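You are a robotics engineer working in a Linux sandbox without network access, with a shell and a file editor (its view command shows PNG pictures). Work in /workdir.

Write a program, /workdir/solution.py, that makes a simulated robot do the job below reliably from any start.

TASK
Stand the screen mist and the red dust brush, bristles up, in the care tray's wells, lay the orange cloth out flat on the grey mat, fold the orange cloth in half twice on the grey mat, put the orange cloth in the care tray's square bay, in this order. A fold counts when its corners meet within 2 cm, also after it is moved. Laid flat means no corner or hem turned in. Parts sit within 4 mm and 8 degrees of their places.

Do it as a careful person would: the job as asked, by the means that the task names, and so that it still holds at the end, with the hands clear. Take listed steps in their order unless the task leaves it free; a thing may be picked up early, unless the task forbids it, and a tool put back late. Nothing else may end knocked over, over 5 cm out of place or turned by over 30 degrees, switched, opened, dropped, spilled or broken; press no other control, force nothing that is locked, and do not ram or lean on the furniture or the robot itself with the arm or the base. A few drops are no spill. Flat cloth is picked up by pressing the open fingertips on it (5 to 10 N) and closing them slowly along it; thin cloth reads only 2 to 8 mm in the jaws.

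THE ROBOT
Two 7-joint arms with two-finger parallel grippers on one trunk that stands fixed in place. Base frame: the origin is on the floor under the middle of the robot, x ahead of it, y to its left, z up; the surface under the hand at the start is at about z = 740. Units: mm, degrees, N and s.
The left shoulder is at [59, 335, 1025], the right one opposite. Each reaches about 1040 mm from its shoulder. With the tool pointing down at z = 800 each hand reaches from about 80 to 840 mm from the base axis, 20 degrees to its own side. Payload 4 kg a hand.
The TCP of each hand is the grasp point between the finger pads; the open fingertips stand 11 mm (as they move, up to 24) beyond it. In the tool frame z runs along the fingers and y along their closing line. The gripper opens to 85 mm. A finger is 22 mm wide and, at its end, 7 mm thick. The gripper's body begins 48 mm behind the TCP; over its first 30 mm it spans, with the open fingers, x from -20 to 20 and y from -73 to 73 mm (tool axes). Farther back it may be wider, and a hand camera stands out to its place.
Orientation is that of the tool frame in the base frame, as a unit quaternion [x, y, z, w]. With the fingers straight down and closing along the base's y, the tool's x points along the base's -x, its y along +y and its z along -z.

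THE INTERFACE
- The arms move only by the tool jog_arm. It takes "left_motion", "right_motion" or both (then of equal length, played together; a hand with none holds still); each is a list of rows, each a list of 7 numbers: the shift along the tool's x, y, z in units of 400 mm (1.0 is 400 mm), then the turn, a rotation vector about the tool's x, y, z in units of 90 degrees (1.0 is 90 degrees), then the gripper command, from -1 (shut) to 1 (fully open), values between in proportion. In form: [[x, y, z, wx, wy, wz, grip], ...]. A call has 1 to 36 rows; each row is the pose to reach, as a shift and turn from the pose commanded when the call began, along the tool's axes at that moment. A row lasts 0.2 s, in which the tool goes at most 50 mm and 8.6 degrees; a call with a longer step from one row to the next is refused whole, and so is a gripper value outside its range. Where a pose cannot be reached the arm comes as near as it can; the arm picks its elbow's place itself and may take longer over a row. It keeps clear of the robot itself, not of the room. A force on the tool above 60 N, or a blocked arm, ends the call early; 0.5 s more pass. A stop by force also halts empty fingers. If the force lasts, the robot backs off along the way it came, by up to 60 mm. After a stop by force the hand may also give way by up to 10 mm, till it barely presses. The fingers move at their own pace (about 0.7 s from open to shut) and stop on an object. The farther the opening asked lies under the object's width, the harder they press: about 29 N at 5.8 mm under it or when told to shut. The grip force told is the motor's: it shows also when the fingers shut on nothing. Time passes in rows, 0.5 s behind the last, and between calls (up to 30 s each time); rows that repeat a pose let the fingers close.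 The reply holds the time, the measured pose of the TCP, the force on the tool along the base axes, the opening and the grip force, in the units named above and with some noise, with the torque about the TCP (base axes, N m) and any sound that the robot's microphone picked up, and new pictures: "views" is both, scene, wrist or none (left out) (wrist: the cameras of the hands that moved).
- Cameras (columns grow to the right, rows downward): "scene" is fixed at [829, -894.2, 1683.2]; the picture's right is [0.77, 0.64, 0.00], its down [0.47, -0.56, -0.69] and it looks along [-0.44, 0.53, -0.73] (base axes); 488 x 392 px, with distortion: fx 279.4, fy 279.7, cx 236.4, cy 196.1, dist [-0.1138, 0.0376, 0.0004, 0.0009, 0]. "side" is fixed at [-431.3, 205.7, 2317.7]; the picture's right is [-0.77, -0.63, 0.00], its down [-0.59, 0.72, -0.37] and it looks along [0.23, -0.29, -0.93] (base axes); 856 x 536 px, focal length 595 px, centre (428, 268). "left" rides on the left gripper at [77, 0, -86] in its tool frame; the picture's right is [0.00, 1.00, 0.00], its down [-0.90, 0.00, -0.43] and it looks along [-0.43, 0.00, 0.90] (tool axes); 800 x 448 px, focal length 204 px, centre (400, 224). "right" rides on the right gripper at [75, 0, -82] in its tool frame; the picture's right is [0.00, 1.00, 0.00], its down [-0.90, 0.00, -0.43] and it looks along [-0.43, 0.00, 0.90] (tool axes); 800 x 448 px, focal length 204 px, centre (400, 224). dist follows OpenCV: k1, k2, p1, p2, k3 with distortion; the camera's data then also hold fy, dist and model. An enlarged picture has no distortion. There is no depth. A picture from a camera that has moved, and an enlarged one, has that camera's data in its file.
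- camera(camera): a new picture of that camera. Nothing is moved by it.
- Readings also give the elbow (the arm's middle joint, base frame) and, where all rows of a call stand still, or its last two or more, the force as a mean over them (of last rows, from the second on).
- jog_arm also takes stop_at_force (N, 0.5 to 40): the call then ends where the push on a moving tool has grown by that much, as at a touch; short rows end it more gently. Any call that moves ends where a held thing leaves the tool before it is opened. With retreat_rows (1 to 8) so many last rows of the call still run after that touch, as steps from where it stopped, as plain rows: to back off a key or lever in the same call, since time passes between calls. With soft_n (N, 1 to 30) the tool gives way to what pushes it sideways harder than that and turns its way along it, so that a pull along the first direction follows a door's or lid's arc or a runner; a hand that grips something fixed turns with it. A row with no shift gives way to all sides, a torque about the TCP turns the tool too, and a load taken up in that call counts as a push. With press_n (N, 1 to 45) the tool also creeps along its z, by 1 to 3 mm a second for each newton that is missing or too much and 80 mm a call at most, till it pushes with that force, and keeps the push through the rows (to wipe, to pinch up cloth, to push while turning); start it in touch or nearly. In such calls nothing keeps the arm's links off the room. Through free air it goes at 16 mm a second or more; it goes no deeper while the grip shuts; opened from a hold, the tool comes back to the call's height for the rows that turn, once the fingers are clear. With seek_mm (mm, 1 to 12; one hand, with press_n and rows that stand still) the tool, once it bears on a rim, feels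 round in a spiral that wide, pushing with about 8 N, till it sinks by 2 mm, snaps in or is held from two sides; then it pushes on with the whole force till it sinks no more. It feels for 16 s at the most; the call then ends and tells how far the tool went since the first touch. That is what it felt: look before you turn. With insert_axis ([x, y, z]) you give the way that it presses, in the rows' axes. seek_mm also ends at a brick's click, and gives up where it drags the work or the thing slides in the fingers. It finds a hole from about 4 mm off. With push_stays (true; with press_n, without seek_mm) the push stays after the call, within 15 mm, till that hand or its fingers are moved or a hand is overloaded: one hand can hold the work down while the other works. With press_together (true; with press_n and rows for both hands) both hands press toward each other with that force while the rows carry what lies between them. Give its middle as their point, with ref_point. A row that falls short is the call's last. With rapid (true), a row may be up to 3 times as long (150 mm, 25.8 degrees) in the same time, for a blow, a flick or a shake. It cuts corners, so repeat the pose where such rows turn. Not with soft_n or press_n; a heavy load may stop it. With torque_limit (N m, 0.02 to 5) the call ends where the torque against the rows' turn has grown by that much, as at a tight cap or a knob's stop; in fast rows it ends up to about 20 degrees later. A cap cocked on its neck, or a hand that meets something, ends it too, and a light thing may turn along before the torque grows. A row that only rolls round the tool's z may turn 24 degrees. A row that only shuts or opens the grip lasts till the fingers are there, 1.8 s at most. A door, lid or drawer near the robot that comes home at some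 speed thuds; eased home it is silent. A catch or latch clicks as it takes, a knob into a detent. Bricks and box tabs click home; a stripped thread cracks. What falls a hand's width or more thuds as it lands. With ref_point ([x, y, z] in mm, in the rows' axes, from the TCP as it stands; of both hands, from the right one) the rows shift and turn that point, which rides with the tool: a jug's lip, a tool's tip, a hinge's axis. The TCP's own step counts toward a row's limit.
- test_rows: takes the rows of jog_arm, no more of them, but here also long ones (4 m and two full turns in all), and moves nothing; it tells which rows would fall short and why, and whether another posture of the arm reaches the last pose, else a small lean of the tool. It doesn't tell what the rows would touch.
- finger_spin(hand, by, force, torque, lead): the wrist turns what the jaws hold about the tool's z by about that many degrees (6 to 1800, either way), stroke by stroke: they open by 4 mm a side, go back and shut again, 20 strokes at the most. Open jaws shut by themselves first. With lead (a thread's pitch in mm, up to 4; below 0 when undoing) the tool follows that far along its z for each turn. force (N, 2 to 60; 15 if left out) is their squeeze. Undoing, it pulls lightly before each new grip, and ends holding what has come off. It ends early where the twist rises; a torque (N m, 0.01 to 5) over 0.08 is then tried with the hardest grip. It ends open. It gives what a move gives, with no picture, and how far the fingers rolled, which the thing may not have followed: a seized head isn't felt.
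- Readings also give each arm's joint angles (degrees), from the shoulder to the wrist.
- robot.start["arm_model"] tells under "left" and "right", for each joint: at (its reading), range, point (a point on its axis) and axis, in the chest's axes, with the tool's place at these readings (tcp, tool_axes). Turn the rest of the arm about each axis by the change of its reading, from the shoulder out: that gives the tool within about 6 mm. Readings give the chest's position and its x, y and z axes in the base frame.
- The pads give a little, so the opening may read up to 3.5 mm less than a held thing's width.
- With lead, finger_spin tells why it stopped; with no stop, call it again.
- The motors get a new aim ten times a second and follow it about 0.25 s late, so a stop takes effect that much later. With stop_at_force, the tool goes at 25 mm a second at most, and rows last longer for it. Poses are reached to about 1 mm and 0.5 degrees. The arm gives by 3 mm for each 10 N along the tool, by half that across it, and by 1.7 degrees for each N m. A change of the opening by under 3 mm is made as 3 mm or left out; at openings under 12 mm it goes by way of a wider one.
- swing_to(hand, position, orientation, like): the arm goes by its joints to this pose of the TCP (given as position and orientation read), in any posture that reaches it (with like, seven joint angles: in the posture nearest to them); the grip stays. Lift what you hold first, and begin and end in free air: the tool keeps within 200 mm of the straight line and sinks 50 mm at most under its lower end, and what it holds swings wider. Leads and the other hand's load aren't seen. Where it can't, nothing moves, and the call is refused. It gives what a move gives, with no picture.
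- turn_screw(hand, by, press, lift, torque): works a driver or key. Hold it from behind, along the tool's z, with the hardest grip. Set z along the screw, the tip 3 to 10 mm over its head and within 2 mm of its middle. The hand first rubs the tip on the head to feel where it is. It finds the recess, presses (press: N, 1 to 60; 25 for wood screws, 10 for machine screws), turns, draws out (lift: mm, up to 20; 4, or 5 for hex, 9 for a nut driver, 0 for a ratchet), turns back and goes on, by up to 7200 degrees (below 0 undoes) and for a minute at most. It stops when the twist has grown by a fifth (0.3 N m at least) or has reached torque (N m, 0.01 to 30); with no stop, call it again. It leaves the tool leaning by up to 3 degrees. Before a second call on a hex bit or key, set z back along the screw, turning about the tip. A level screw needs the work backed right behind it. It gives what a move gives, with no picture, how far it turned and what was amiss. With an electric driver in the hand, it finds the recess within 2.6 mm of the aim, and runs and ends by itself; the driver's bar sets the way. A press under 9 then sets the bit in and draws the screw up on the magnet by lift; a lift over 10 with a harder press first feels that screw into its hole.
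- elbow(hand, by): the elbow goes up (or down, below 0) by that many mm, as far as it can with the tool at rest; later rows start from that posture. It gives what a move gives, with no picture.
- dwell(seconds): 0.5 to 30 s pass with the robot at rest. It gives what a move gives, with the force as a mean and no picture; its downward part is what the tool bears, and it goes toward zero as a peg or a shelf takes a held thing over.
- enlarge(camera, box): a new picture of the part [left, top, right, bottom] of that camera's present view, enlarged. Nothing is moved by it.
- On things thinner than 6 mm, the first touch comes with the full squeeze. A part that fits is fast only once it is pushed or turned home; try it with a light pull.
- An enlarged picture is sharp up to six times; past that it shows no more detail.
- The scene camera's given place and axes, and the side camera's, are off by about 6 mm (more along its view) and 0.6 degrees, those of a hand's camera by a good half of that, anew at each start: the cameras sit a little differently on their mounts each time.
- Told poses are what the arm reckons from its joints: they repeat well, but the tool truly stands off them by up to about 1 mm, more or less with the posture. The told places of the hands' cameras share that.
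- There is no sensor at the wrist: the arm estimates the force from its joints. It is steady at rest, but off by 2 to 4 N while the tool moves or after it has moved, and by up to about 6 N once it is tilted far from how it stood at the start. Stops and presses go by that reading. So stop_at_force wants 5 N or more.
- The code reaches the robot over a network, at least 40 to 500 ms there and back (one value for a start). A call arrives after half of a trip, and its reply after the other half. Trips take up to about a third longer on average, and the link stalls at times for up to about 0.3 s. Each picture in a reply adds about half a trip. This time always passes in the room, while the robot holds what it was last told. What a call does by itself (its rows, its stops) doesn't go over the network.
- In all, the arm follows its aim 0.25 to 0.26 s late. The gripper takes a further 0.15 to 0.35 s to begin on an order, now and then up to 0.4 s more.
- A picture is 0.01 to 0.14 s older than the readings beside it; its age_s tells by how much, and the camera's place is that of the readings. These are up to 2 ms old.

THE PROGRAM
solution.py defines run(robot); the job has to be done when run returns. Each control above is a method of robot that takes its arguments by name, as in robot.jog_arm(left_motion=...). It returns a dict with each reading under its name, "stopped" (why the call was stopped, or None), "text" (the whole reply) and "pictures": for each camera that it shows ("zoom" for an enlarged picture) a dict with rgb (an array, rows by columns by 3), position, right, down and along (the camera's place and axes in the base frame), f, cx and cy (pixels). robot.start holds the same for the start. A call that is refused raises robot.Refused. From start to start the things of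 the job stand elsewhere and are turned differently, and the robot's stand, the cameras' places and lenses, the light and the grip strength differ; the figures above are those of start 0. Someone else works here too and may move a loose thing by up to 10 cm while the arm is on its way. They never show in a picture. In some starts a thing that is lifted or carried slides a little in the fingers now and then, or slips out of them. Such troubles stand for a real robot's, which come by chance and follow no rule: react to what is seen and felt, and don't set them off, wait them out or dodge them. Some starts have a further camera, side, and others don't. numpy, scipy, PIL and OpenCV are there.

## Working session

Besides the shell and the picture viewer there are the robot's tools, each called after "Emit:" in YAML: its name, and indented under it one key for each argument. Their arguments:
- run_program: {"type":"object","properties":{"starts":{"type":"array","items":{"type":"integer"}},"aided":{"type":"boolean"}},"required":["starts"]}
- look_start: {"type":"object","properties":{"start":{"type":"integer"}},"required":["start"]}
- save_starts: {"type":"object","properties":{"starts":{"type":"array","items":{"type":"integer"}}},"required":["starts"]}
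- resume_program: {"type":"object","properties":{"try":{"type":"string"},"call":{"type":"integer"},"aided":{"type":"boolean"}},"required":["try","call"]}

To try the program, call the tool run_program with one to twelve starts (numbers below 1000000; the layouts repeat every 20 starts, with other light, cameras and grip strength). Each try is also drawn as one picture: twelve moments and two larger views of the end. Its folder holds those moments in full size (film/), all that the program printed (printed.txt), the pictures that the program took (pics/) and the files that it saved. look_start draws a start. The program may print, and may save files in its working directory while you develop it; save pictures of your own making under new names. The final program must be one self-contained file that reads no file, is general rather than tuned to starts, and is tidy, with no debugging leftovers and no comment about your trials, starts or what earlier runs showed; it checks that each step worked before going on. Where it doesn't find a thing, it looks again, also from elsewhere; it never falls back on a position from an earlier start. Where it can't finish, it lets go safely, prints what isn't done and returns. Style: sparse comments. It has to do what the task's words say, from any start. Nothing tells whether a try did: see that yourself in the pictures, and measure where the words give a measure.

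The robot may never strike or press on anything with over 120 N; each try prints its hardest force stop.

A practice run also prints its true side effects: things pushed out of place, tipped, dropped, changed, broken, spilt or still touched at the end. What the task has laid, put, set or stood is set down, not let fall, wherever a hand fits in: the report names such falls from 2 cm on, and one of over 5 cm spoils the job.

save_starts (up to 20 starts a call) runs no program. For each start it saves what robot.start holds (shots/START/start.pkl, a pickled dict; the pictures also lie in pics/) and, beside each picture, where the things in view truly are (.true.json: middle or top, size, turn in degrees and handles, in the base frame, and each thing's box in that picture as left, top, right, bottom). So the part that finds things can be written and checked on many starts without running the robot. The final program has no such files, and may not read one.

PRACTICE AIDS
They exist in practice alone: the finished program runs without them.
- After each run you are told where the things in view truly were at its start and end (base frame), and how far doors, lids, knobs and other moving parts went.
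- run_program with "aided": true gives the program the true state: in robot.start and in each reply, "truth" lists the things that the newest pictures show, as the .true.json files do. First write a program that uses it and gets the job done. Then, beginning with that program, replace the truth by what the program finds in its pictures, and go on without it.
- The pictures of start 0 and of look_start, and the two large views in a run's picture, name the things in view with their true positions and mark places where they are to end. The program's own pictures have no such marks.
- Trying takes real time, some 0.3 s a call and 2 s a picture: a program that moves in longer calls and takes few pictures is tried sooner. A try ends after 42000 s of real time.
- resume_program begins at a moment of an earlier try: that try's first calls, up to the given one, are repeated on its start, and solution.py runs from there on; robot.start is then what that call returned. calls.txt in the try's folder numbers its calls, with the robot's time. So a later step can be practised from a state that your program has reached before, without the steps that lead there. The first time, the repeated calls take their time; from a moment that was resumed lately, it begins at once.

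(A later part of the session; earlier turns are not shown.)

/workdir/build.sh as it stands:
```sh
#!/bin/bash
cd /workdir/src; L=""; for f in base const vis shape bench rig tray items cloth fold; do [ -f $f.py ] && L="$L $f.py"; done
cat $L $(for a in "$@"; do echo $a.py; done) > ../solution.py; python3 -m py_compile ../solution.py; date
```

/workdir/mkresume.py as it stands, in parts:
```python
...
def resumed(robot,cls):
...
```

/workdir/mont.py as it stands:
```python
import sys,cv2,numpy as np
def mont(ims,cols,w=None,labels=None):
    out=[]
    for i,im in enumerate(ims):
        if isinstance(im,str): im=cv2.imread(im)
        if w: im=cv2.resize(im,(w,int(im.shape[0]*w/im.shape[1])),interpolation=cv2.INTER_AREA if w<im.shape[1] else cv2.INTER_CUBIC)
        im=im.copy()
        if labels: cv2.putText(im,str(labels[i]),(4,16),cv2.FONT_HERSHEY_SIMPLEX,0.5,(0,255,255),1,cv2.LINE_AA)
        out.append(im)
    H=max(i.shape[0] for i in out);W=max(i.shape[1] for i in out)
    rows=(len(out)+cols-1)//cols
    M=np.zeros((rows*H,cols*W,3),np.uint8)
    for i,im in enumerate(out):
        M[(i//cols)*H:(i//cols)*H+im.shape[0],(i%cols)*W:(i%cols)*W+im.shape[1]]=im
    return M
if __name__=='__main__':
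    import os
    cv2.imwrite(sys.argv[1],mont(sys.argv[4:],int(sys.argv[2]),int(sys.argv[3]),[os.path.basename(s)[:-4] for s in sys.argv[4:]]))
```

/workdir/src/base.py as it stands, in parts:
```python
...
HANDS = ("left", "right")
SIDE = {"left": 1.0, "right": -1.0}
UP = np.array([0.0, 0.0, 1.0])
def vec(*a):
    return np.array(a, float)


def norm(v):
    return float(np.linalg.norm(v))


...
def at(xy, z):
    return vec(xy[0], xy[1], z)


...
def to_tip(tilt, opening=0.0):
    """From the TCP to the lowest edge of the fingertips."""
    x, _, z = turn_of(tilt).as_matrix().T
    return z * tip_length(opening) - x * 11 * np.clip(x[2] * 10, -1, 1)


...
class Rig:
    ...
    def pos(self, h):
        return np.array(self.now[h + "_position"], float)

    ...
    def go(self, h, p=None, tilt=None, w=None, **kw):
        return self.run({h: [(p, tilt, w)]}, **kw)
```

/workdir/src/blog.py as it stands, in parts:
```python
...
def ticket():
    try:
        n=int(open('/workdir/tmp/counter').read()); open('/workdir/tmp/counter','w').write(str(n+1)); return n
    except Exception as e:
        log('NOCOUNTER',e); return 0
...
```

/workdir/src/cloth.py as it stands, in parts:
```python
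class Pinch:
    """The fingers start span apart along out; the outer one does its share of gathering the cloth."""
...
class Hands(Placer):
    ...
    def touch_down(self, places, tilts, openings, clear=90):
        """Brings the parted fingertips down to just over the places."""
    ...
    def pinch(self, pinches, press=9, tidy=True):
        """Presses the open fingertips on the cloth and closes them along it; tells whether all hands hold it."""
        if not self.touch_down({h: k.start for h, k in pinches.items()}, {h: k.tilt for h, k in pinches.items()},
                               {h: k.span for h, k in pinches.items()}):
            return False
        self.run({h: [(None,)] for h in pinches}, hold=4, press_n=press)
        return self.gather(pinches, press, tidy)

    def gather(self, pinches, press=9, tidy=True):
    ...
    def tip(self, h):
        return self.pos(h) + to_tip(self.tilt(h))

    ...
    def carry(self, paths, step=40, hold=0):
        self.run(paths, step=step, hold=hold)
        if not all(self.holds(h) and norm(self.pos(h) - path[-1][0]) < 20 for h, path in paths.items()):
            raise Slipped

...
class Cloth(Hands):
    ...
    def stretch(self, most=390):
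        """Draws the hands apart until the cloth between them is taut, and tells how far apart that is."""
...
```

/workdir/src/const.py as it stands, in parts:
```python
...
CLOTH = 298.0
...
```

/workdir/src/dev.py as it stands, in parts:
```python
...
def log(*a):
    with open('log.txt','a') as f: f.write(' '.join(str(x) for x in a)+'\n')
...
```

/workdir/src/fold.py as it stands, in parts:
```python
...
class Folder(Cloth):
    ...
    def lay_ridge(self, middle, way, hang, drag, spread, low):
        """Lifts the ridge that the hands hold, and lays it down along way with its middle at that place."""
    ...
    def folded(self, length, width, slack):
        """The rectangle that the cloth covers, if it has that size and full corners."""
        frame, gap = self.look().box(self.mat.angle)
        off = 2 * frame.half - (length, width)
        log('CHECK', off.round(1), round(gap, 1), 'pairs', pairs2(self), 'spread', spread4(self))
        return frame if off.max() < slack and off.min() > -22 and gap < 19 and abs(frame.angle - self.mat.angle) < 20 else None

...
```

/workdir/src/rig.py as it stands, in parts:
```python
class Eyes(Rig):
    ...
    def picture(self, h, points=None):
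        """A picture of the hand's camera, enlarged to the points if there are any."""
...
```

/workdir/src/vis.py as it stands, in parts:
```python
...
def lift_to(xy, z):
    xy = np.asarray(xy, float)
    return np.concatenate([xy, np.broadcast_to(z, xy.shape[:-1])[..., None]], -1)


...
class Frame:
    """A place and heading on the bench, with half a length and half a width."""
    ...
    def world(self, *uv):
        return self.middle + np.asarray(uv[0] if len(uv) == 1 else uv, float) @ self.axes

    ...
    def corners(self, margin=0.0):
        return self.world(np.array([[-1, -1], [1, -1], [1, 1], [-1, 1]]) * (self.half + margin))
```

```bash
cd /workdir; for s in 61 62 66 67 69 74 63 70; do echo == $s; grep -n -B1 -A6 '>> fold_once' runs/052_start$s/log.txt | cut -c1-150 | grep -E '#|OPEN|CHECK' | head -6 | cut -c1-90; done; head -5 runs/052_start61/calls.txt; sed -n 128,134p runs/052_start61/calls.txt | cut -c1-150; cat src/vis.py
```

```text
== 61
173-#131 263.4s/1704 jog_ lay_down<lay_ridge | l [653,114,824] [0,0,0] w50.3 F[-1,0,-1] | 
175-#132 266.3s/1709 jog_ look<_lk | l [428,142,1062] [0,8,0] w85.1 F[0,0,0] | r [426,-188
176-#133 Nones/1711 enla look<_lk C[[667,-62,742],[370,-67,745],[367,-64,741],[666,-62,741
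177-#134 Nones/1713 enla look<_lk C[[667,-62,742],[370,-67,745],[367,-64,741],[666,-62,741
178-OPEN 48/51 box [-1, 4] 1 [149.9, 73.9] gap 5.9 fill 0.981
179-CHECK [ 1.9 -1.2] 5.9 pairs [1, 5] spread 300
== 62
173-#131 253.5s/1553 jog_ lay_down<lay_ridge | l [653,114,823] [0,0,0] w50.4 F[-1,0,-3] | 
175-#132 256.1s/1558 jog_ look<_lk | l [428,144,1061] [0,8,0] w85.1 F[-1,1,0] | r [427,-18
176-#133 Nones/1559 enla look<_lk C[[667,-64,741],[369,-62,742],[370,-61,741],[668,-60,741
177-#134 Nones/1561 enla look<_lk C[[667,-64,741],[369,-62,742],[370,-61,741],[668,-60,741
178-OPEN 48/51 box [2, 4] 0 [148.2, 75.4] gap 5.4 fill 0.964
179-CHECK [-1.5  1.8] 5.4 pairs [4, 1] spread 299
== 66
215-#162 324.4s/2089 jog_ lay_down<lay_ridge | l [655,114,823] [0,0,0] w50.0 F[2,0,1] | r 
217-#163 327.2s/2097 jog_ look<_lk | l [430,145,1060] [0,8,0] w84.8 F[2,0,1] | r [428,-186
218-#164 Nones/2098 enla look<_lk C[[666,-64,741],[367,-59,741],[368,-60,741],[665,-63,742
219-#165 Nones/2100 enla look<_lk C[[666,-64,741],[367,-59,741],[368,-60,741],[665,-63,742
220-OPEN 48/51 box [1, 5] -1 [148.2, 74.9] gap 4.7 fill 0.978
221-CHECK [-1.6  0.8] 4.7 pairs [1, 1] spread 299
== 67
211-#157 355.0s/2251 jog_ lay_down<lay_ridge | l [746,64,825] [0,20,0] w50.5 F[0,0,-1] | r
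213-#158 357.9s/2257 jog_ look<_lk | l [527,94,1060] [0,8,0] w85.3 F[-1,0,0] | r [525,-237
214-#159 Nones/2259 enla look<_lk C[[471,-113,741],[478,-113,753],[772,-110,741],[767,-110
215-#160 Nones/2261 enla look<_lk C[[471,-113,741],[478,-113,753],[772,-110,741],[767,-110
216-OPEN 49/53 box [3, 5] 1 [149.6, 74.7] gap 5.0 fill 0.981
217-CHECK [1.1 0.3] 5.0 pairs [13, 5] spread 301
== 69
202-#150 299.4s/1967 jog_ lay_down<lay_ridge | l [751,164,824] [0,10,0] w50.5 F[-1,0,-1] |
204-#151 302.1s/1974 jog_ look<_lk | l [527,194,1061] [0,8,0] w85.2 F[2,0,0] | r [528,-137
205-#152 Nones/1975 enla look<_lk C[[466,-13,741],[467,-12,742],[766,-13,742],[765,-13,741
206-#153 Nones/1977 enla look<_lk C[[466,-13,741],[467,-12,742],[766,-13,742],[765,-13,741
207-OPEN 48/51 box [0, 5] 0 [149.5, 74.0] gap 4.7 fill 0.982
208-CHECK [ 0.9 -1. ] 4.7 pairs [1, 1] spread 300
== 74
198-#148 338.9s/2202 jog_ lay_down<lay_ridge | l [824,115,826] [0,30,0] w49.7 F[2,0,-2] | 
200-#149 341.9s/2207 jog_ look<_lk | l [628,144,1061] [0,8,0] w85.1 F[0,0,-1] | r [629,-18
201-#150 Nones/2209 enla look<_lk C[[538,-54,742],[542,-54,741],[841,-60,741],[836,-57,742
202-#151 Nones/2211 enla look<_lk C[[538,-54,742],[542,-54,741],[841,-60,741],[836,-57,742
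203-OPEN 49/52 box [-29, 10] 0 [151.9, 74.2] gap 17.1 fill 0.970
204-CHECK [ 5.8 -0.5] 17.1 pairs [4, 5] spread 303
== 63
315-#228 435.8s/3074 jog_ lay_down<lay_ridge | l [748,16,825] [0,28,0] w49.9 F[0,0,-2] | r
== 70
312-#234 445.5s/2938 jog_ lay_down<lay_ridge | l [750,214,826] [1,8,0] w50.4 F[1,-1,-2] | 
1 8.8 s swing_to
2 17.6 s swing_to
3 18.6 s jog_arm
4 18.8 s camera
5 19.1 s camera
128 253.9 s jog_arm
129 256.1 s jog_arm
130 260.0 s jog_arm
131 263.4 s jog_arm
132 266.3 s jog_arm
133 266.5 s enlarge
134 266.9 s enlarge


def project(pic, points):
    d = np.asarray(points, float) - pic["position"]
    depth = np.maximum(d @ pic["along"], 1e-3)
    x, y = (d @ pic["right"]) / depth, (d @ pic["down"]) / depth
    if pic.get("dist") is not None:
        k1, k2, p1, p2, k3 = pic["dist"]
        r2 = np.minimum(x * x + y * y, 6.0)
        grow = 1 + r2 * (k1 + r2 * (k2 + r2 * k3))
        x, y = x * grow + 2 * p1 * x * y + p2 * (r2 + 2 * x * x), y * grow + 2 * p2 * x * y + p1 * (r2 + 2 * y * y)
    return np.stack([pic["cx"] + pic["f"] * x, pic["cy"] + pic.get("fy", pic["f"]) * y], -1)


def lift_to(xy, z):
    xy = np.asarray(xy, float)
    return np.concatenate([xy, np.broadcast_to(z, xy.shape[:-1])[..., None]], -1)


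def sample(pic, image, points):
    """The image's values where the points show; NaN outside the picture."""
    uv = project(pic, points) - 0.5
    return ndimage.map_coordinates(image, [uv[..., 1], uv[..., 0]], order=1, cval=np.nan)


def remounted(pic, fix):
    """The picture with its camera shifted (mm) and turned (degrees) along its own axes."""
    axes = np.array([pic["right"], pic["down"], pic["along"]])
    right, down, along = Rotation.from_rotvec(fix[3:], degrees=True).as_matrix().T @ axes
    return dict(pic, position=pic["position"] + fix[:3] @ axes, right=right, down=down, along=along)


def channels(rgb, blur=0.7):
    return np.moveaxis(cv2.GaussianBlur(rgb.astype(np.float32), (0, 0), blur), -1, 0)


def warmth(rgb, blur=0.7):
    """Below zero on the green bench, near zero on grey, above zero on orange and red."""
    r, g, _ = channels(rgb, blur)
    return (r - g) / (r + g + 8)


def green(rgb):
    r, g, b = channels(rgb)
    return (g - r > 0.14 * (r + g + 8)) & (g > b)


def grey(rgb):
    r, g, b = channels(rgb)
    return (np.abs(r - g) < 0.1 * (r + g)) & (np.abs(b - g) < 0.16 * (b + g)) & (g > 48)


def orange(rgb):
    r, g, b = channels(rgb)
    return (r - g > 0.04 * (r + g + 8)) & (r - b > 0.24 * (r + b + 8)) & (g > 0.28 * r)


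def disc(radius):
    size = 2 * int(round(radius)) + 1
    return cv2.getStructuringElement(cv2.MORPH_ELLIPSE, (size, size))


def morph(mask, how, radius):
    return cv2.morphologyEx(mask.astype(np.uint8), how, disc(radius)) > 0


def largest(mask):
    labels, count = ndimage.label(mask)
    return labels == 1 + np.argmax(np.bincount(labels.ravel())[1:]) if count else mask


def hull_of(mask):
    out = np.zeros(mask.shape, np.uint8)
    if mask.any():
        cv2.fillConvexPoly(out, cv2.convexHull(cv2.findNonZero(mask.astype(np.uint8))), 1)
    return out > 0


class Chart:
    """A grid on a level; rows run along x, columns along y."""

    def __init__(self, middle, half, z, cell=1.0):
        self.cell, self.z = cell, z
        self.origin = np.asarray(middle[:2], float) - half
        self.shape = tuple((2 * np.asarray(half) / cell).astype(int) + 1)
        self.xy = self.origin + np.moveaxis(np.indices(self.shape), 0, -1) * cell

    def draw(self, pic, image=None, z=None):
        uv = project(pic, lift_to(self.xy, self.z if z is None else z)).clip(-9, 9999).astype(np.float32) - 0.5
        return cv2.remap(pic["rgb"] if image is None else image, uv[..., 0], uv[..., 1], cv2.INTER_LINEAR)

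    def mask(self, pic, test, z=None):
        return self.draw(pic, test(pic["rgb"]).astype(np.float32), z) > 0.5

    def read(self, image, xy):
        cells = np.moveaxis((np.asarray(xy, float) - self.origin) / self.cell, -1, 0)
        return ndimage.map_coordinates(image.astype(np.float32), cells.reshape(2, -1), order=1).reshape(cells.shape[1:])

    def outline(self, mask):
        """The border of the mask as points 1 mm apart, counterclockwise."""
        found, _ = cv2.findContours(mask.astype(np.uint8), cv2.RETR_EXTERNAL, cv2.CHAIN_APPROX_NONE)
        line = self.origin + max(found, key=len)[:, 0, ::-1] * self.cell
        if cv2.contourArea(line.astype(np.float32), True) < 0:
            line = line[::-1]
        line = ndimage.gaussian_filter1d(line, 1.0 / self.cell, axis=0, mode="wrap")
        line = np.vstack([line, line[:1]])
        run = np.r_[0, np.cumsum(np.linalg.norm(np.diff(line, axis=0), axis=1))]
        return np.stack([np.interp(np.arange(0, run[-1]), run, line[:, k]) for k in (0, 1)], 1)


class Frame:
    """A place and heading on the bench, with half a length and half a width."""

    def __init__(self, middle, angle, half=(0.0, 0.0)):
        self.middle, self.angle, self.half = np.array(middle[:2], float), float(angle), np.array(half, float)
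        self.axes = np.array([toward(angle), toward(angle + 90)])

    @classmethod
    def around(cls, points, near=0.0):
        box = cv2.boxPoints(cv2.minAreaRect(np.asarray(points, np.float32))).astype(float)
        frame = cls(box.mean(0), near + wrap(heading(box[1] - box[0]) - near, 90))
        frame.half = np.abs(frame.local(box)).mean(0)
        return frame

    def world(self, *uv):
        return self.middle + np.asarray(uv[0] if len(uv) == 1 else uv, float) @ self.axes

    def local(self, xy):
        return (np.asarray(xy, float)[..., :2] - self.middle) @ self.axes.T

    def outside(self, xy):
        return (np.abs(self.local(xy)) - self.half).max(-1)

    def corners(self, margin=0.0):
        return self.world(np.array([[-1, -1], [1, -1], [1, 1], [-1, 1]]) * (self.half + margin))
```

```bash
cd /workdir; cat > src/exp23.py <<'EOF'

def shot(g,h,p,r=90,zs=(0,90)):
    c=Frame(p,0,(r,r)).corners()
    g.picture(h,np.vstack([lift_to(c,g.z+z) for z in zs]))
def scene(g,p,r=170):
    pic=dict(g.robot.start['pictures'].get('scene') or {})
    if not pic: return
def run(robot):
    g=resumed(robot,Folder); n=ticket(); log('TICKET',n)
    strip=g.folded(CLOTH,CLOTH/2,9)
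    along,across=strip.axes
    edge=strip.world(0,-strip.half[1])
    k=Pinch(strip.world(0,strip.half[1]-5),along,46,tilt=vec(strip.angle+90,-14,0))
    rt=vec(strip.angle-90,-30,0)
    def rp(d,z,w=60,t=rt): return (at(edge+across*d,g.z+z)-to_tip(t,0),t,w)
    g.run({'left':[(at(k.start+across*70,g.z+200),k.tilt)],'right':[(at(edge-across*70,g.z+200),rt)]})
    g.run({'right':[rp(-30,50,85)]})
    g.pinch({'left':k})
    g.picture('right')
    p0=g.pos('left'); h0=g.tip('left')[2]-g.z
    for H in (40,60,80):
        inward=122-np.sqrt(122**2-(H+20)**2)
        g.go('left',p0+UP*(H-h0)-at(across,0)*inward,step=12,hold=1)
        g.picture('right')
    g.run({'right':[(at(edge+across*10+along*0,g.z+170),vec(strip.angle-90,-15,0),85)]})
    g.picture('right')
EOF
python3 mkresume.py 052_start61:131 052_start69:150 052_start74:148; echo 0 > tmp/counter; ./build.sh dev resume blog exp23 guard
```

```text
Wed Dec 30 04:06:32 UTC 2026
```

Emit:
resume_program:
  try: "052_start61"
  call: 131
  aided: true

```text
start 61: the program ran to its end; ended at 296 s after 19 calls; force stops 0; side effects: microfibre is still touched; picture: runs/054_start61/film.png
truly, at the start (base frame, mm): screen mist middle [346.0, 287.0, 785.0], turned -65.0 degrees; red dust brush middle [365.0, 223.0, 768.0], turned 102.0 degrees; orange cloth middle [401.0, -263.0, 764.0], its own corners [[405.0, -269.0, 740.0], [388.0, -363.0, 741.0], [408.0, -234.0, 778.0], [436.0, -170.0, 741.0]], 23% lying open; grey mat top [518.0, 5.0, 740.0], turned -90.0 degrees; care tray's square bay top [507.0, 315.0, 744.0], turned -90.0 degrees; care tray middle [538.0, 315.0, 755.0], turned -90.0 degrees; white charging lead middle [617.0, -360.0, 742.0]
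truly, at the end (base frame, mm): screen mist middle [637.0, 373.0, 789.0], turned -65.0 degrees; red dust brush middle [637.0, 256.0, 772.0], turned 102.0 degrees; orange cloth middle [517.0, -8.0, 765.0], its own corners [[627.0, -48.0, 744.0], [400.0, -59.0, 746.0], [373.0, -46.0, 741.0], [661.0, -49.0, 743.0]], 32% lying open; grey mat top [518.0, 5.0, 740.0], turned -90.0 degrees; care tray's square bay top [507.0, 315.0, 744.0], turned -90.0 degrees; care tray middle [538.0, 315.0, 755.0], turned -90.0 degrees; white charging lead middle [617.0, -360.0, 742.0]; small flat plug middle [716.0, -334.0, 744.0], turned -90.0 degrees; wide plug middle [717.0, -386.0, 744.0], turned -90.0 degrees
```

```bash
cd /workdir; ls runs | tail -4; ls runs/054_start61; cut -c1-250 runs/054_start61/log.txt; python3 kv.py 3 660 '054_start61/k*_r.pkl'
```

```text
052_start69
052_start70
052_start74
054_start61
calls.txt
film
film.png
k002_look_l.pkl
k003_look_r.pkl
k011_run_r.pkl
k013_run_r.pkl
k015_run_r.pkl
k017_run_r.pkl
k019_run_r.pkl
log.txt
pics
printed.txt
solution.py
resume keys ['stopped', 'text', 'time_s', 'left_position', 'left_orientation', 'left_contact_force', 'left_ft_torque', 'left_grip_width', 'left_grip_force', 'left_joint angles', 'left_elbow', 'right_position', 'right_orientation', 'right_contact_forc
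resumed 052_start61:131
TICKET 0
#1 266.2s/1732 jog_ look<_lk | l [427,142,1062] [0,8,0] w85.1 F[0,0,-1] | r [426,-187,1061] [0,8,0] w85.1 F[0,3,0] C[[667,-62,742],[370,-67,745],[367,-64,741],[666,-62,741]] 0.51
#2 Nones/1734 enla look<_lk C[[667,-62,742],[370,-67,745],[367,-64,741],[666,-62,741]] 0.51
#3 Nones/1735 enla look<_lk C[[667,-62,742],[370,-67,745],[367,-64,741],[666,-62,741]] 0.51
OPEN 49/51 box [0, 4] 1 [149.8, 74.0] gap 5.6 fill 0.982
CHECK [ 1.6 -1. ] 5.6 pairs [1, 5] spread 300
#4 270.5s/1745 jog_ run | l [515,148,941] [91,-14,0] w85.1 F[-1,-2,0] | r [522,-136,942] [-89,-30,0] w85.1 F[-2,1,0] C[[667,-62,742],[370,-67,745],[367,-64,741],[666,-62,741]] 0.51
#5 271.8s/1749 jog_ run | r [521,-98,817] [-88,-30,0] w85.1 F[-1,1,0] C[[667,-62,742],[370,-67,745],[367,-64,741],[666,-62,741]] 0.51
   PINCH left start [516, 77] out 1 span 46 share 0.5 tilt [91, -14, 0]
#6 273.5s/1754 jog_ touch_down<pinch | l [515,71,814] [91,-14,0] w46.2 F[-1,-2,1] C[[667,-62,742],[370,-67,745],[367,-64,741],[666,-62,741]] 0.51
#7 274.8s/1759 jog_ touch_down<pinch | l [516,71,770] [91,-14,0] w46.2 F[-1,-2,1] C[[667,-62,742],[370,-67,745],[367,-64,741],[666,-62,741]] 0.51
#8 276.5s/1773 jog_ pinch | l [516,70,764] [91,-14,0] w46.6 F[-2,1,9] T0.01 r-0.1 C[[667,-62,742],[370,-66,745],[367,-64,741],[666,-62,741]] 0.51
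#9 286.2s/1892 jog_ gather<pinch | l [518,68,767] [92,-14,0] w4.8 F[-2,-1,10] T-0.20 r-0.2 C[[646,-53,744],[389,-54,745],[373,-54,741],[661,-52,744]] 0.45
#10 288.1s/1918 jog_ gather<pinch | l [515,69,781] [91,-14,0] w1.9 F[-1,-1,-2] C[[640,-49,745],[389,-54,745],[373,-53,741],[661,-49,742]] 0.43
>> pinch True
#11 Nones/1922 came run C[[640,-49,745],[389,-54,745],[373,-53,741],[661,-49,742]] 0.43
#12 289.9s/1941 jog_ run | l [517,53,807] [91,-14,0] w1.9 F[-1,-1,-1] C[[641,-47,747],[389,-52,745],[373,-51,741],[661,-49,742]] 0.4
#13 Nones/1946 came run C[[641,-47,747],[389,-52,745],[373,-51,741],[661,-49,742]] 0.4
#14 291.8s/1965 jog_ run | l [516,39,827] [91,-14,0] w1.9 F[-2,-1,0] C[[636,-45,744],[393,-54,746],[373,-49,741],[661,-49,743]] 0.37
#15 Nones/1969 came run C[[636,-45,744],[393,-54,746],[373,-49,741],[661,-49,743]] 0.37
#16 293.6s/1992 jog_ run | l [517,18,847] [91,-14,0] w1.9 F[-2,0,-1] C[[627,-48,744],[400,-59,746],[373,-46,741],[661,-49,743]] 0.32
#17 Nones/1996 came run C[[627,-48,744],[400,-59,746],[373,-46,741],[661,-49,743]] 0.32
#18 295.3s/2013 jog_ run | r [519,-57,912] [-89,-15,0] w85.1 F[1,1,2] C[[627,-48,744],[400,-59,746],[373,-46,741],[661,-49,743]] 0.32
#19 Nones/2017 came run C[[627,-48,744],[400,-59,746],[373,-46,741],[661,-49,743]] 0.32
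```

View /workdir/tmp/a.png

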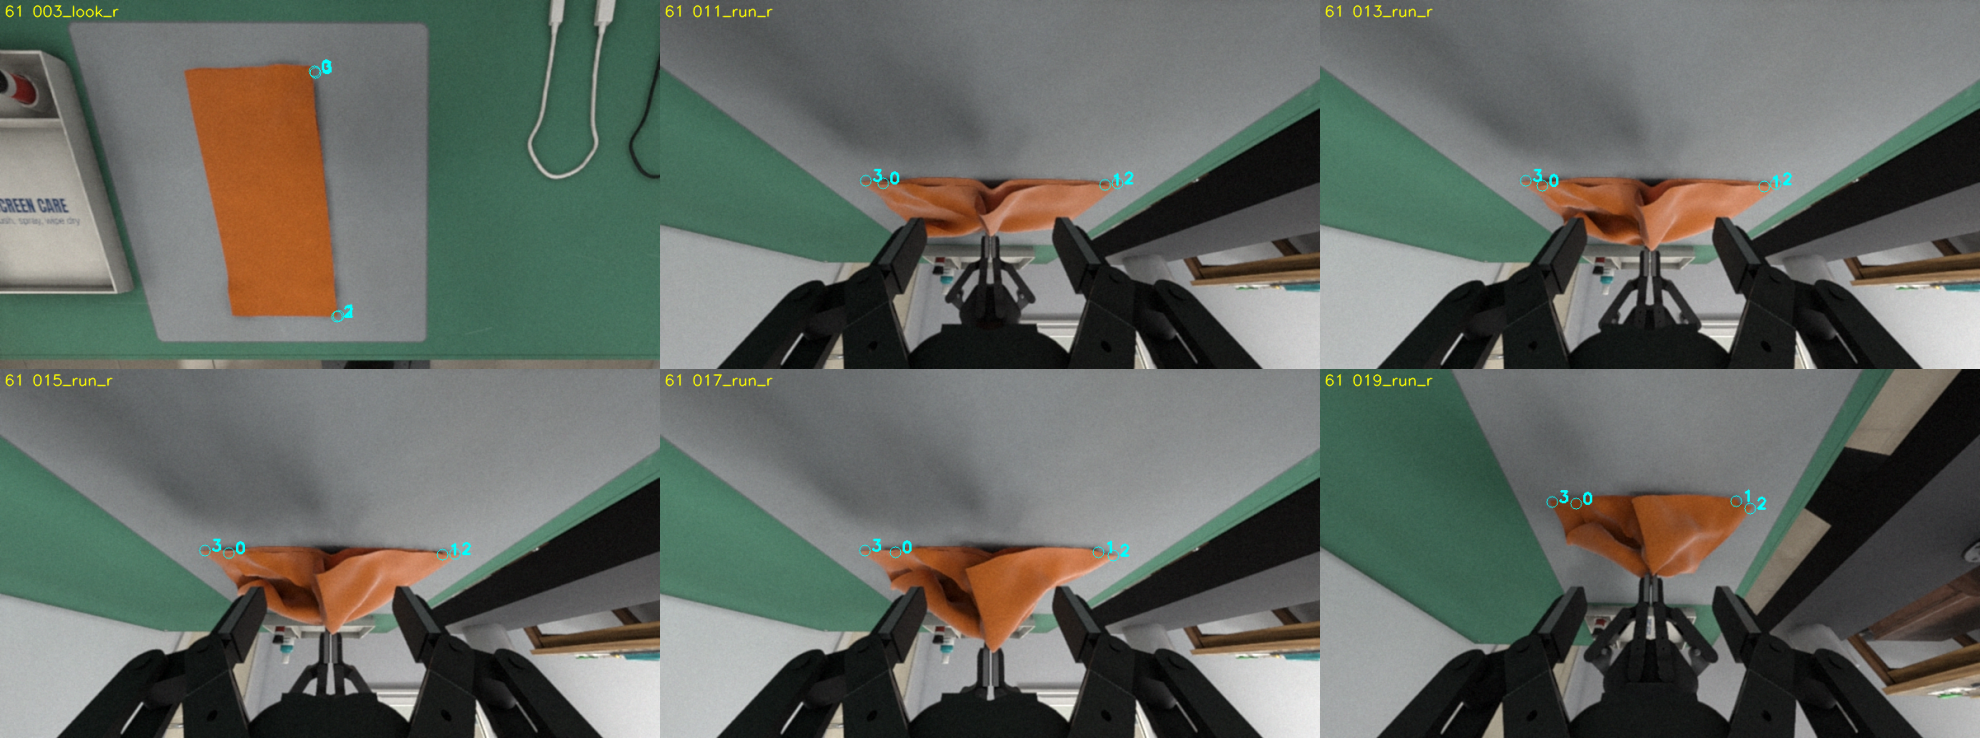

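```bash
cd /workdir; grep -h -A12 '>> fold_again True' runs/0[34]*/log.txt | grep -iE 'spread|CHECK' | head -20; cat > src/exp24.py <<'EOF'

def tips(g,h,r=42):
    p=g.tip(h); c=Frame(p[:2],0,(r,r*0.8)).corners()
    g.picture(h,np.vstack([lift_to(c,g.z),lift_to(c,p[2]+10)]))
def run(robot):
    g=resumed(robot,Folder); n=ticket(); log('TICKET',n)
    slide,depth,toe,pitch=[(15,7,8,-20),(11,5,8,-25),(20,10,8,-14)][n]
    strip=g.folded(CLOTH,CLOTH/2,9)
    along,across=strip.axes; A=at(across,0)
    edge=strip.world(0,-strip.half[1]); log('edge',edge.round(1))
    span=46
    t0=vec(strip.angle-90,toe,0)
    kl=Pinch(strip.world(0,strip.half[1]-5),along,span,tilt=vec(strip.angle+90,-14,0))
    kr=Pinch(edge+across*depth,along,span,tilt=vec(strip.angle-90,pitch,0))
    g.run({'left':[(at(kl.start+across*150,g.z+220),kl.tilt)],'right':[(at(edge-across*30,g.z+200),t0)]})
    g.touch_down({'right':edge+across*14},{'right':t0},{'right':span})
    tips(g,'right')
    g.run({'right':[(None,)]*5+[(g.pos('right')+A*slide,)]},step=3,press_n=6)
    tips(g,'right')
    g.run({'right':[(g.pos('right')+UP*14,),(at(kr.start,g.z+12)-to_tip(kr.tilt,span),kr.tilt),(at(kr.start,g.z+4)-to_tip(kr.tilt,span),kr.tilt)]},step=12,hold=1)
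    tips(g,'right')
    g.run({'right':[(None,)]},hold=4,press_n=9)
    tips(g,'right'); log('heel',((g.pos('right')+to_tip(kr.tilt,span))[:2]-edge)@across)
    ok=g.gather({'right':kr}); tips(g,'right'); log('right',ok)
    if not ok: return
    if not g.pinch({'left':kl}): return
    tips(g,'right')
    g.stretch(norm(g.tip('left')-g.tip('right'))+16)
    g.carry({h:[(g.pos(h)+UP*35-A*SIDE[h],)] for h in HANDS},step=15)
    g.picture('right')
    middle=g.mat.world(np.clip(520-g.mat.middle[0],-130,0),0)
    g.lay_ridge(middle,-g.mat.axes[0],strip.half[0]-span/2,85,0,13)
    g.folded(CLOTH/2,CLOTH/2,11)
EOF
echo 0 > tmp/counter; ./build.sh dev resume blog exp24 guard
```

```text
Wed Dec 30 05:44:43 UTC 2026
```

Emit:
resume_program:
  try: "052_start61"
  call: 131
  aided: true

```text
start 61: the program ran to its end; ended at 332 s after 32 calls; force stops 0; side effects: none; picture: runs/055_start61/film.png
truly, at the start (base frame, mm): screen mist middle [346.0, 287.0, 785.0], turned -65.0 degrees; red dust brush middle [365.0, 223.0, 768.0], turned 102.0 degrees; orange cloth middle [401.0, -263.0, 764.0], its own corners [[405.0, -269.0, 740.0], [388.0, -363.0, 741.0], [408.0, -234.0, 778.0], [436.0, -170.0, 741.0]], 23% lying open; grey mat top [518.0, 5.0, 740.0], turned -90.0 degrees; care tray's square bay top [507.0, 315.0, 744.0], turned -90.0 degrees; care tray middle [538.0, 315.0, 755.0], turned -90.0 degrees; white charging lead middle [617.0, -360.0, 742.0]
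truly, at the end (base frame, mm): screen mist middle [637.0, 373.0, 789.0], turned -65.0 degrees; red dust brush middle [637.0, 256.0, 772.0], turned 102.0 degrees; orange cloth middle [578.0, 12.0, 745.0], its own corners [[644.0, -69.0, 741.0], [630.0, -67.0, 741.0], [677.0, -2.0, 741.0], [677.0, -16.0, 741.0]], 30% lying open; grey mat top [518.0, 5.0, 740.0], turned -90.0 degrees; care tray's square bay top [507.0, 315.0, 744.0], turned -90.0 degrees; care tray middle [538.0, 315.0, 755.0], turned -90.0 degrees; white charging lead middle [617.0, -360.0, 742.0]
```

```bash
cd /workdir; R=$(ls runs | tail -1); echo $R; cut -c1-230 runs/$R/log.txt | tail -n +8; python3 kv.py 3 640 "$R/k*_r.pkl"
```

```text
055_start61
CHECK [ 1.7 -0.9] 5.3 pairs [1, 5] spread 300
edge [519.1 -66.2]
#4 270.2s/47 jog_ run | l [512,228,961] [91,-14,0] w85.1 F[-1,-2,0] | r [520,-96,941] [-89,8,0] w85.1 F[-1,2,-1] C[[667,-62,742],[370,-67,745],[367,-64,741],[666,-62,741]] 0.51
#5 271.5s/50 jog_ touch_down | r [519,-59,814] [-88,8,0] w46.2 F[1,2,1] C[[667,-62,742],[370,-67,745],[367,-64,741],[666,-62,741]] 0.51
#6 273.0s/56 jog_ touch_down | r [518,-60,767] [-88,8,0] w46.2 F[0,2,1] C[[667,-62,742],[370,-67,745],[367,-64,741],[666,-62,741]] 0.51
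#7 Nones/58 enla tips C[[667,-62,742],[370,-67,745],[367,-64,741],[666,-62,741]] 0.51
#8 276.1s/82 jog_ run | r [520,-48,764] [-89,8,0] w46.6 F[1,-1,5] T-0.04 r0.1 C[[663,-62,742],[373,-65,745],[369,-64,741],[666,-62,742]] 0.51
#9 Nones/87 enla tips C[[663,-62,742],[373,-65,745],[369,-64,741],[665,-62,742]] 0.51
#10 278.7s/106 jog_ run | r [517,-54,766] [-88,-20,0] w46.2 F[0,1,1] C[[664,-62,742],[372,-65,744],[369,-64,741],[666,-62,741]] 0.51
#11 Nones/109 enla tips C[[664,-62,742],[372,-65,744],[369,-64,741],[666,-62,741]] 0.51
#12 280.8s/124 jog_ run | r [518,-54,765] [-89,-20,0] w46.6 F[0,-1,8] T0.05 r-0.0 C[[664,-62,742],[372,-65,746],[369,-64,741],[666,-62,741]] 0.51
#13 Nones/127 enla tips C[[664,-62,742],[372,-65,746],[369,-64,741],[666,-62,741]] 0.51
heel 9.57008905936202
#14 290.6s/263 jog_ gather | r [522,-52,767] [-89,-20,1] w5.2 F[4,0,10] T-0.03 r0.6 C[[652,-71,741],[406,-84,744],[390,-78,741],[647,-71,741]] 0.47
#15 292.4s/283 jog_ gather | r [518,-53,782] [-89,-20,0] w1.9 F[0,1,0] C[[641,-78,741],[399,-81,745],[390,-78,741],[642,-76,741]] 0.46
#16 Nones/286 enla tips C[[641,-78,741],[399,-81,745],[390,-78,741],[642,-76,741]] 0.46
right True
   PINCH left start [516, 77] out 1 span 46 share 0.5 tilt [91, -14, 0]
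#17 294.7s/302 jog_ touch_down<pinch | l [516,71,814] [91,-14,0] w46.2 F[0,0,2] C[[641,-78,741],[399,-81,745],[390,-78,741],[642,-76,741]] 0.46
#18 296.0s/315 jog_ touch_down<pinch | l [516,72,768] [91,-14,0] w46.2 F[-1,-2,0] C[[641,-78,741],[399,-81,745],[390,-78,741],[642,-76,741]] 0.46
#19 297.7s/332 jog_ pinch | l [516,71,763] [91,-14,0] w46.6 F[-2,2,9] T0.12 r0.0 C[[641,-78,741],[399,-81,745],[390,-78,741],[642,-76,741]] 0.46
#20 307.0s/428 jog_ gather<pinch | l [517,70,766] [91,-15,0] w4.4 F[0,-1,9] T-0.07 r-0.4 C[[643,-67,743],[397,-68,745],[387,-67,741],[645,-67,742]] 0.42
#21 308.8s/464 jog_ gather<pinch | l [516,70,781] [91,-14,0] w2.2 F[1,-1,-2] C[[643,-67,742],[398,-68,746],[387,-67,741],[645,-67,741]] 0.42
>> pinch True
#22 Nones/468 enla tips C[[643,-67,742],[398,-68,746],[387,-67,741],[645,-67,741]] 0.42
#23 311.4s/517 jog_ stretch | l [515,75,781] [91,-14,0] w2.2 F[0,-3,0] | r [517,-58,782] [-89,-20,0] w1.9 F[-1,2,1] C[[642,-66,742],[397,-68,743],[387,-67,741],[644,-67,741]] 0.44 STOP stopped in row 5 (left hand): the force on th
>> stretch 140.44
#24 312.7s/540 jog_ carry | l [516,75,816] [91,-14,0] w2.2 F[0,-1,-2] | r [517,-58,817] [-89,-20,0] w1.9 F[-1,1,0] C[[631,-63,741],[406,-65,743],[395,-63,741],[637,-61,741]] 0.41
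#25 Nones/544 came run C[[631,-63,741],[406,-65,743],[395,-63,741],[637,-61,741]] 0.41
#26 315.5s/580 jog_ carry<lay_ridge | l [516,75,898] [91,-14,0] w2.2 F[0,0,-1] | r [518,-57,897] [-89,-20,0] w1.9 F[-1,0,0] C[[553,-58,749],[491,-60,751],[474,-30,741],[557,-33,741]] 0.11
#27 319.2s/637 jog_ carry<lay_down | l [761,70,923] [91,-14,-9] w2.2 F[-1,-1,0] | r [762,-63,924] [-89,-20,6] w1.9 F[0,2,0] C[[793,-66,774],[736,-68,779],[736,-6,741],[754,-19,741]] 0.1
#28 324.3s/733 jog_ carry<lay_down | l [517,68,782] [91,-14,0] w2.2 F[2,-1,3] | r [519,-63,778] [-89,-20,1] w1.9 F[0,2,2] C[[648,-66,741],[630,-67,741],[677,-2,741],[677,-15,741]] 0.26
#29 327.6s/763 jog_ lay_down<lay_ridge | l [467,68,830] [91,-14,0] w49.6 F[0,0,0] | r [468,-62,833] [-90,-20,0] w50.0 F[0,2,2] C[[644,-69,741],[630,-67,741],[677,-2,741],[677,-16,741]] 0.3
#30 331.1s/775 jog_ look<_lk | l [428,142,1062] [0,8,0] w85.1 F[-1,-1,0] | r [429,-188,1061] [0,8,0] w85.1 F[1,2,-1] C[[644,-69,741],[630,-67,741],[677,-2,741],[677,-16,741]] 0.3
#31 Nones/777 enla look<_lk C[[644,-69,741],[630,-67,741],[677,-2,741],[677,-16,741]] 0.3
#32 Nones/779 enla look<_lk C[[644,-69,741],[630,-67,741],[677,-2,741],[677,-16,741]] 0.3
OPEN 26/30 box [69, 9] 0 [89.4, 82.5] gap 33.7 fill 0.811
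CHECK [29.8 15.9] 33.7 pairs [14, 14] spread 80
```

View /workdir/tmp/a.png

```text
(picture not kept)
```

```bash
cd /workdir; grep -n "press" src/exp*.py src/xlib.py | cut -c1-220 | head -50; nproc; uptime
```

```text
src/exp10.py:16:    trial(g,'T1 press20','left',Pinch(st.world(0,0),st.axes[1],60),press=20,eye='right')
src/exp13.py:20:    if not g.pinch({'left':k},press=18): return False
src/exp13.py:32:    if not g.pinch(P,press=18): return False
src/exp15.py:5:def stow(g,packet,bay,span,roll,press,shift,gap=6):
src/exp15.py:9:    if not g.pinch({h:k},press=press): return False
src/exp18.py:18:            g.run({'left':[(None,)]*4+[(g.pos('left')+at(inward,0)*25,)]},step=4,press_n=6)
src/exp24.py:18:    g.run({'right':[(None,)]*5+[(g.pos('right')+A*slide,)]},step=3,press_n=6)
src/exp24.py:22:    g.run({'right':[(None,)]},hold=4,press_n=9)
src/exp6.py:17:    g.run({h:[(None,)] for h in HANDS},hold=3,press_n=5)
src/exp6.py:22:    g.run(paths,hold=1,press_n=5)
src/exp7.py:17:def release(g,pk,rot=0,press=5):
src/exp7.py:18:    g.run({h:[(None,)] for h in pk},hold=3,press_n=press)
src/exp7.py:23:    g.run(paths,hold=1,press_n=press)
src/xlib.py:25:def touch_down(g,pinches,press,tilts=None):
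src/xlib.py:29:    g.run({h:[(None,)] for h in pinches},hold=3,press_n=press)
src/xlib.py:31:def ease(g,pinches,more,press=6):
src/xlib.py:32:    touch_down(g,pinches,press)
src/xlib.py:33:    g.run({h:[(g.pos(h)+at(k.out,0)*d/2,None,k.span+d) for d in np.arange(5,more+1,5)] for h,k in pinches.items()},hold=2,press_n=press)
src/xlib.py:43:def trial(g,name,h,k,press=9,pitch=None,rate=6,lift=50,put=True,eye=None):
src/xlib.py:47:    touch_down(g,{h:k},press,{h:t}); n=int(k.span/rate)
src/xlib.py:48:    g.run({h:[(g.pos(h)+at(k.middle(w)-k.start,0),None,w) for w in np.linspace(k.span,0,n+1)[1:]]},hold=3,press_n=press)
src/xlib.py:61:def scoop(g,h,k,press=9,rate=6):
src/xlib.py:62:    t=g.pinch_tilt(h,k); touch_down(g,{h:k},press,{h:t}); n=int(k.span/rate)
src/xlib.py:63:    g.run({h:[(g.pos(h)+at(k.middle(w)-k.start,0),None,w) for w in np.linspace(k.span,0,n+1)[1:]]},hold=3,press_n=press)
2
 07:26:53 up 20:22,  0 users,  load average: 0.00, 0.00, 0.00
```

```bash
cd /workdir; cat src/exp10.py src/exp13.py; for r in $(grep -l 'T1 press20' runs/*/log.txt); do echo $r; grep -E '^T[0-9]|TRIAL|T1' -A1 $r | cut -c1-200 | head -20; done; for r in runs/03[5-9]* runs/04[0-6]*; do echo $r $(grep -cE '^#' $r/log.txt) $(tail -2 $r/log.txt | grep -oE 'C\[\[.*' | tail -1); done 2>/dev/null | head -40
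```

```text
def run(robot):
    g=resumed(robot,Cloth); m=g.mat; log('TICKET',ticket())
    s,sq=box(g,'START')
    ease(g,{h:Pinch.at_hem(sq.world(-sq.half[0]+5,SIDE[h]*(sq.half[1]-18)),sq.axes[0],45) for h in HANDS},25)
    s,sq=box(g,'EASED')
    span=56
    pk={h:Pinch(sq.world(0,SIDE[h]*(sq.half[1]-14)),sq.axes[0],span) for h in HANDS}
    if not g.pinch(pk): return
    close_up(g)
    w=norm(pk['left'].end-pk['right'].end); hang=sq.half[0]-span/2
    yaws={h:m.angle+90*np.sign(g.tilt(h)[0]) for h in HANDS}
    lay_ridge(g,HANDS,lambda h,s:(g.centre()-50-s,SIDE[h]*w/2),yaws,-m.axes[0],hang,hang)
    s,st=box(g,'FOLD1')
    side_view(g,'right',st.middle,-1)
    trial(g,'T1 press20','left',Pinch(st.world(0,0),st.axes[1],60),press=20,eye='right')

def lay_in(g,ends,tilts,way,hang,roll,floor):
    def pose(h,back,height,share,opening=None):
        tip=at(ends[h]-way*back,floor+height); t=g.lean_to_reach(h,tip+UP*24,rolled(tilts[h],way,roll*share),spare=12)
        return tip-turn_of(t).apply([0,0,tip_length(opening or 0)]),t,opening
    low=6+roll/5
    g.carry({h:[pose(h,hang+10,hang+60,0)] for h in ends},step=30,hold=2)
    g.carry({h:[pose(h,hang+10,hang+20,0),pose(h,hang-5,hang-5,0),pose(h,35,40,0.7),pose(h,15,low+8,1),pose(h,0,low,1)] for h in ends},step=15)
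    close_up(g,['right']) if len(ends)>1 else eye(g,'left',130,-20)
    rise=np.sin(np.radians(roll))/2
    g.run({h:[pose(h,-w/2,low+w*rise,1,w) for w in(10,20,30,40)]+[pose(h,-b,low+40*rise+up,1,40) for b,up in((20,0),(35,20),(40,60))] for h in ends},step=12)
    g.grips={}
def top(g,bay):
    g.run({'left':[(at(bay.middle-vec(60,0),g.z+260),(0,0),85)]})
    g.picture('left',lift_to(Frame(bay.middle,0,(120,120)).corners(),g.z))
def by_point(g,packet,bay,place,out,span,roll,turn,gap=6):
    c=packet.world(packet.half*place); o=toward(packet.angle+out); reach=(c-packet.middle)@o
    k=Pinch.at_hem(c+o*gap,-o,span); k.tilt=vec(packet.angle+out-90,0,0)
    g.go('right',at(packet.middle+vec(-130,-130),g.z+200),(45,35))
    if not g.pinch({'left':k},press=18): return False
    close_up(g,['left'])
    hang=2*reach+gap-span-4
    g.carry({'left':[g.lifted('left',hang+60)]},step=20); eye(g,'left',110,-190)
    way=toward(bay.angle+out+turn); side=(c-packet.middle)@normal(o)
    lay_in(g,{'left':bay.middle+way*(hang-reach)+normal(way)*side},{'left':vec(bay.angle+out-90+turn,0,0)},way,hang,roll,g.z+4)

def by_ends(g,packet,bay,span,roll,gap=6):
    along=packet.axes[0]; P={}
    for h,pitch in(('left',-14),('right',-20)):
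        P[h]=Pinch.at_hem(packet.world(-packet.half[0]-gap,SIDE[h]*(packet.half[1]-14)),along,span); P[h].tilt=vec(packet.angle+90*SIDE[h],pitch,0)
    g.run({h:[(at(k.start+packet.axes[1]*SIDE[h]*70,g.z+200),k.tilt)] for h,k in P.items()})
    if not g.pinch(P,press=18): return False
    close_up(g,['right'])
    hang=2*packet.half[0]+gap-span-4
    g.carry({h:[g.lifted(h,hang+60)] for h in HANDS},step=20)
    L=norm(g.tip('left')-g.tip('right')); way=-bay.axes[0]
    lay_in(g,{h:bay.world(packet.half[0]-hang,SIDE[h]*L/2) for h in HANDS},{h:k.tilt+vec(bay.angle-packet.angle,0,0) for h,k in P.items()},way,hang,roll,g.z+4)
    g.go('right',*g.rest_pose('right'))
def run(robot):
    g=resumed(robot,Folder); m=g.mat; n=ticket(); log('TICKET',n)
    bay=Frame((507,315),0,(95,95)); packet=Frame((594,7),-5,(75,73))
    if n==0: by_point(g,packet,bay,(0.15,1),90,72,30,0)
    else: by_ends(g,packet,bay,72,30)
    top(g,bay); log('SPREAD',spread4(g))
runs/013_start6/log.txt
TRIAL T1 press20 w 2.0 closed [[16, -32], [0, 0], [0, 0], [3, 19]] lifted [[19, -46, 0], [0, 0, 0], [0, 0, 0], [7, 31, -1]]
#32 Nones/2284 came close_up<trial C[[608,106,741],[592,151,741],[593,-148,741],[598,-105,741]] 0.45
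runs/035_start6 17 C[[683,156,741],[385,153,741],[384,-142,741],[682,-138,741]] 1.0
runs/036_start6 35
runs/037_start6 12
runs/038_start6 12
runs/039_start6 12
runs/040_start6 12
runs/041_start6 14 C[[583,242,745],[566,240,746],[573,237,745],[572,242,747]] 0.25
runs/042_start6 14 C[[602,254,754],[478,174,748],[484,166,741],[559,248,753]] 0.33
runs/043_start0 120
runs/043_start1 140
runs/043_start10 117
runs/043_start11 129
runs/043_start12 127
runs/043_start14 122
runs/043_start16 124
runs/043_start19 106
runs/043_start3 131
runs/043_start4 115
runs/043_start5 126 C[[698,-46,741],[669,49,741],[648,-107,741],[649,-109,744]] 0.35
runs/043_start8 143 C[[751,-100,745],[456,-91,741],[471,207,741],[750,177,741]] 1.0
runs/044_start1 26 C[[641,-54,747],[638,-51,741],[639,-49,741],[643,-53,746]] 0.27
runs/045_start8 45
runs/046_start8 17
```

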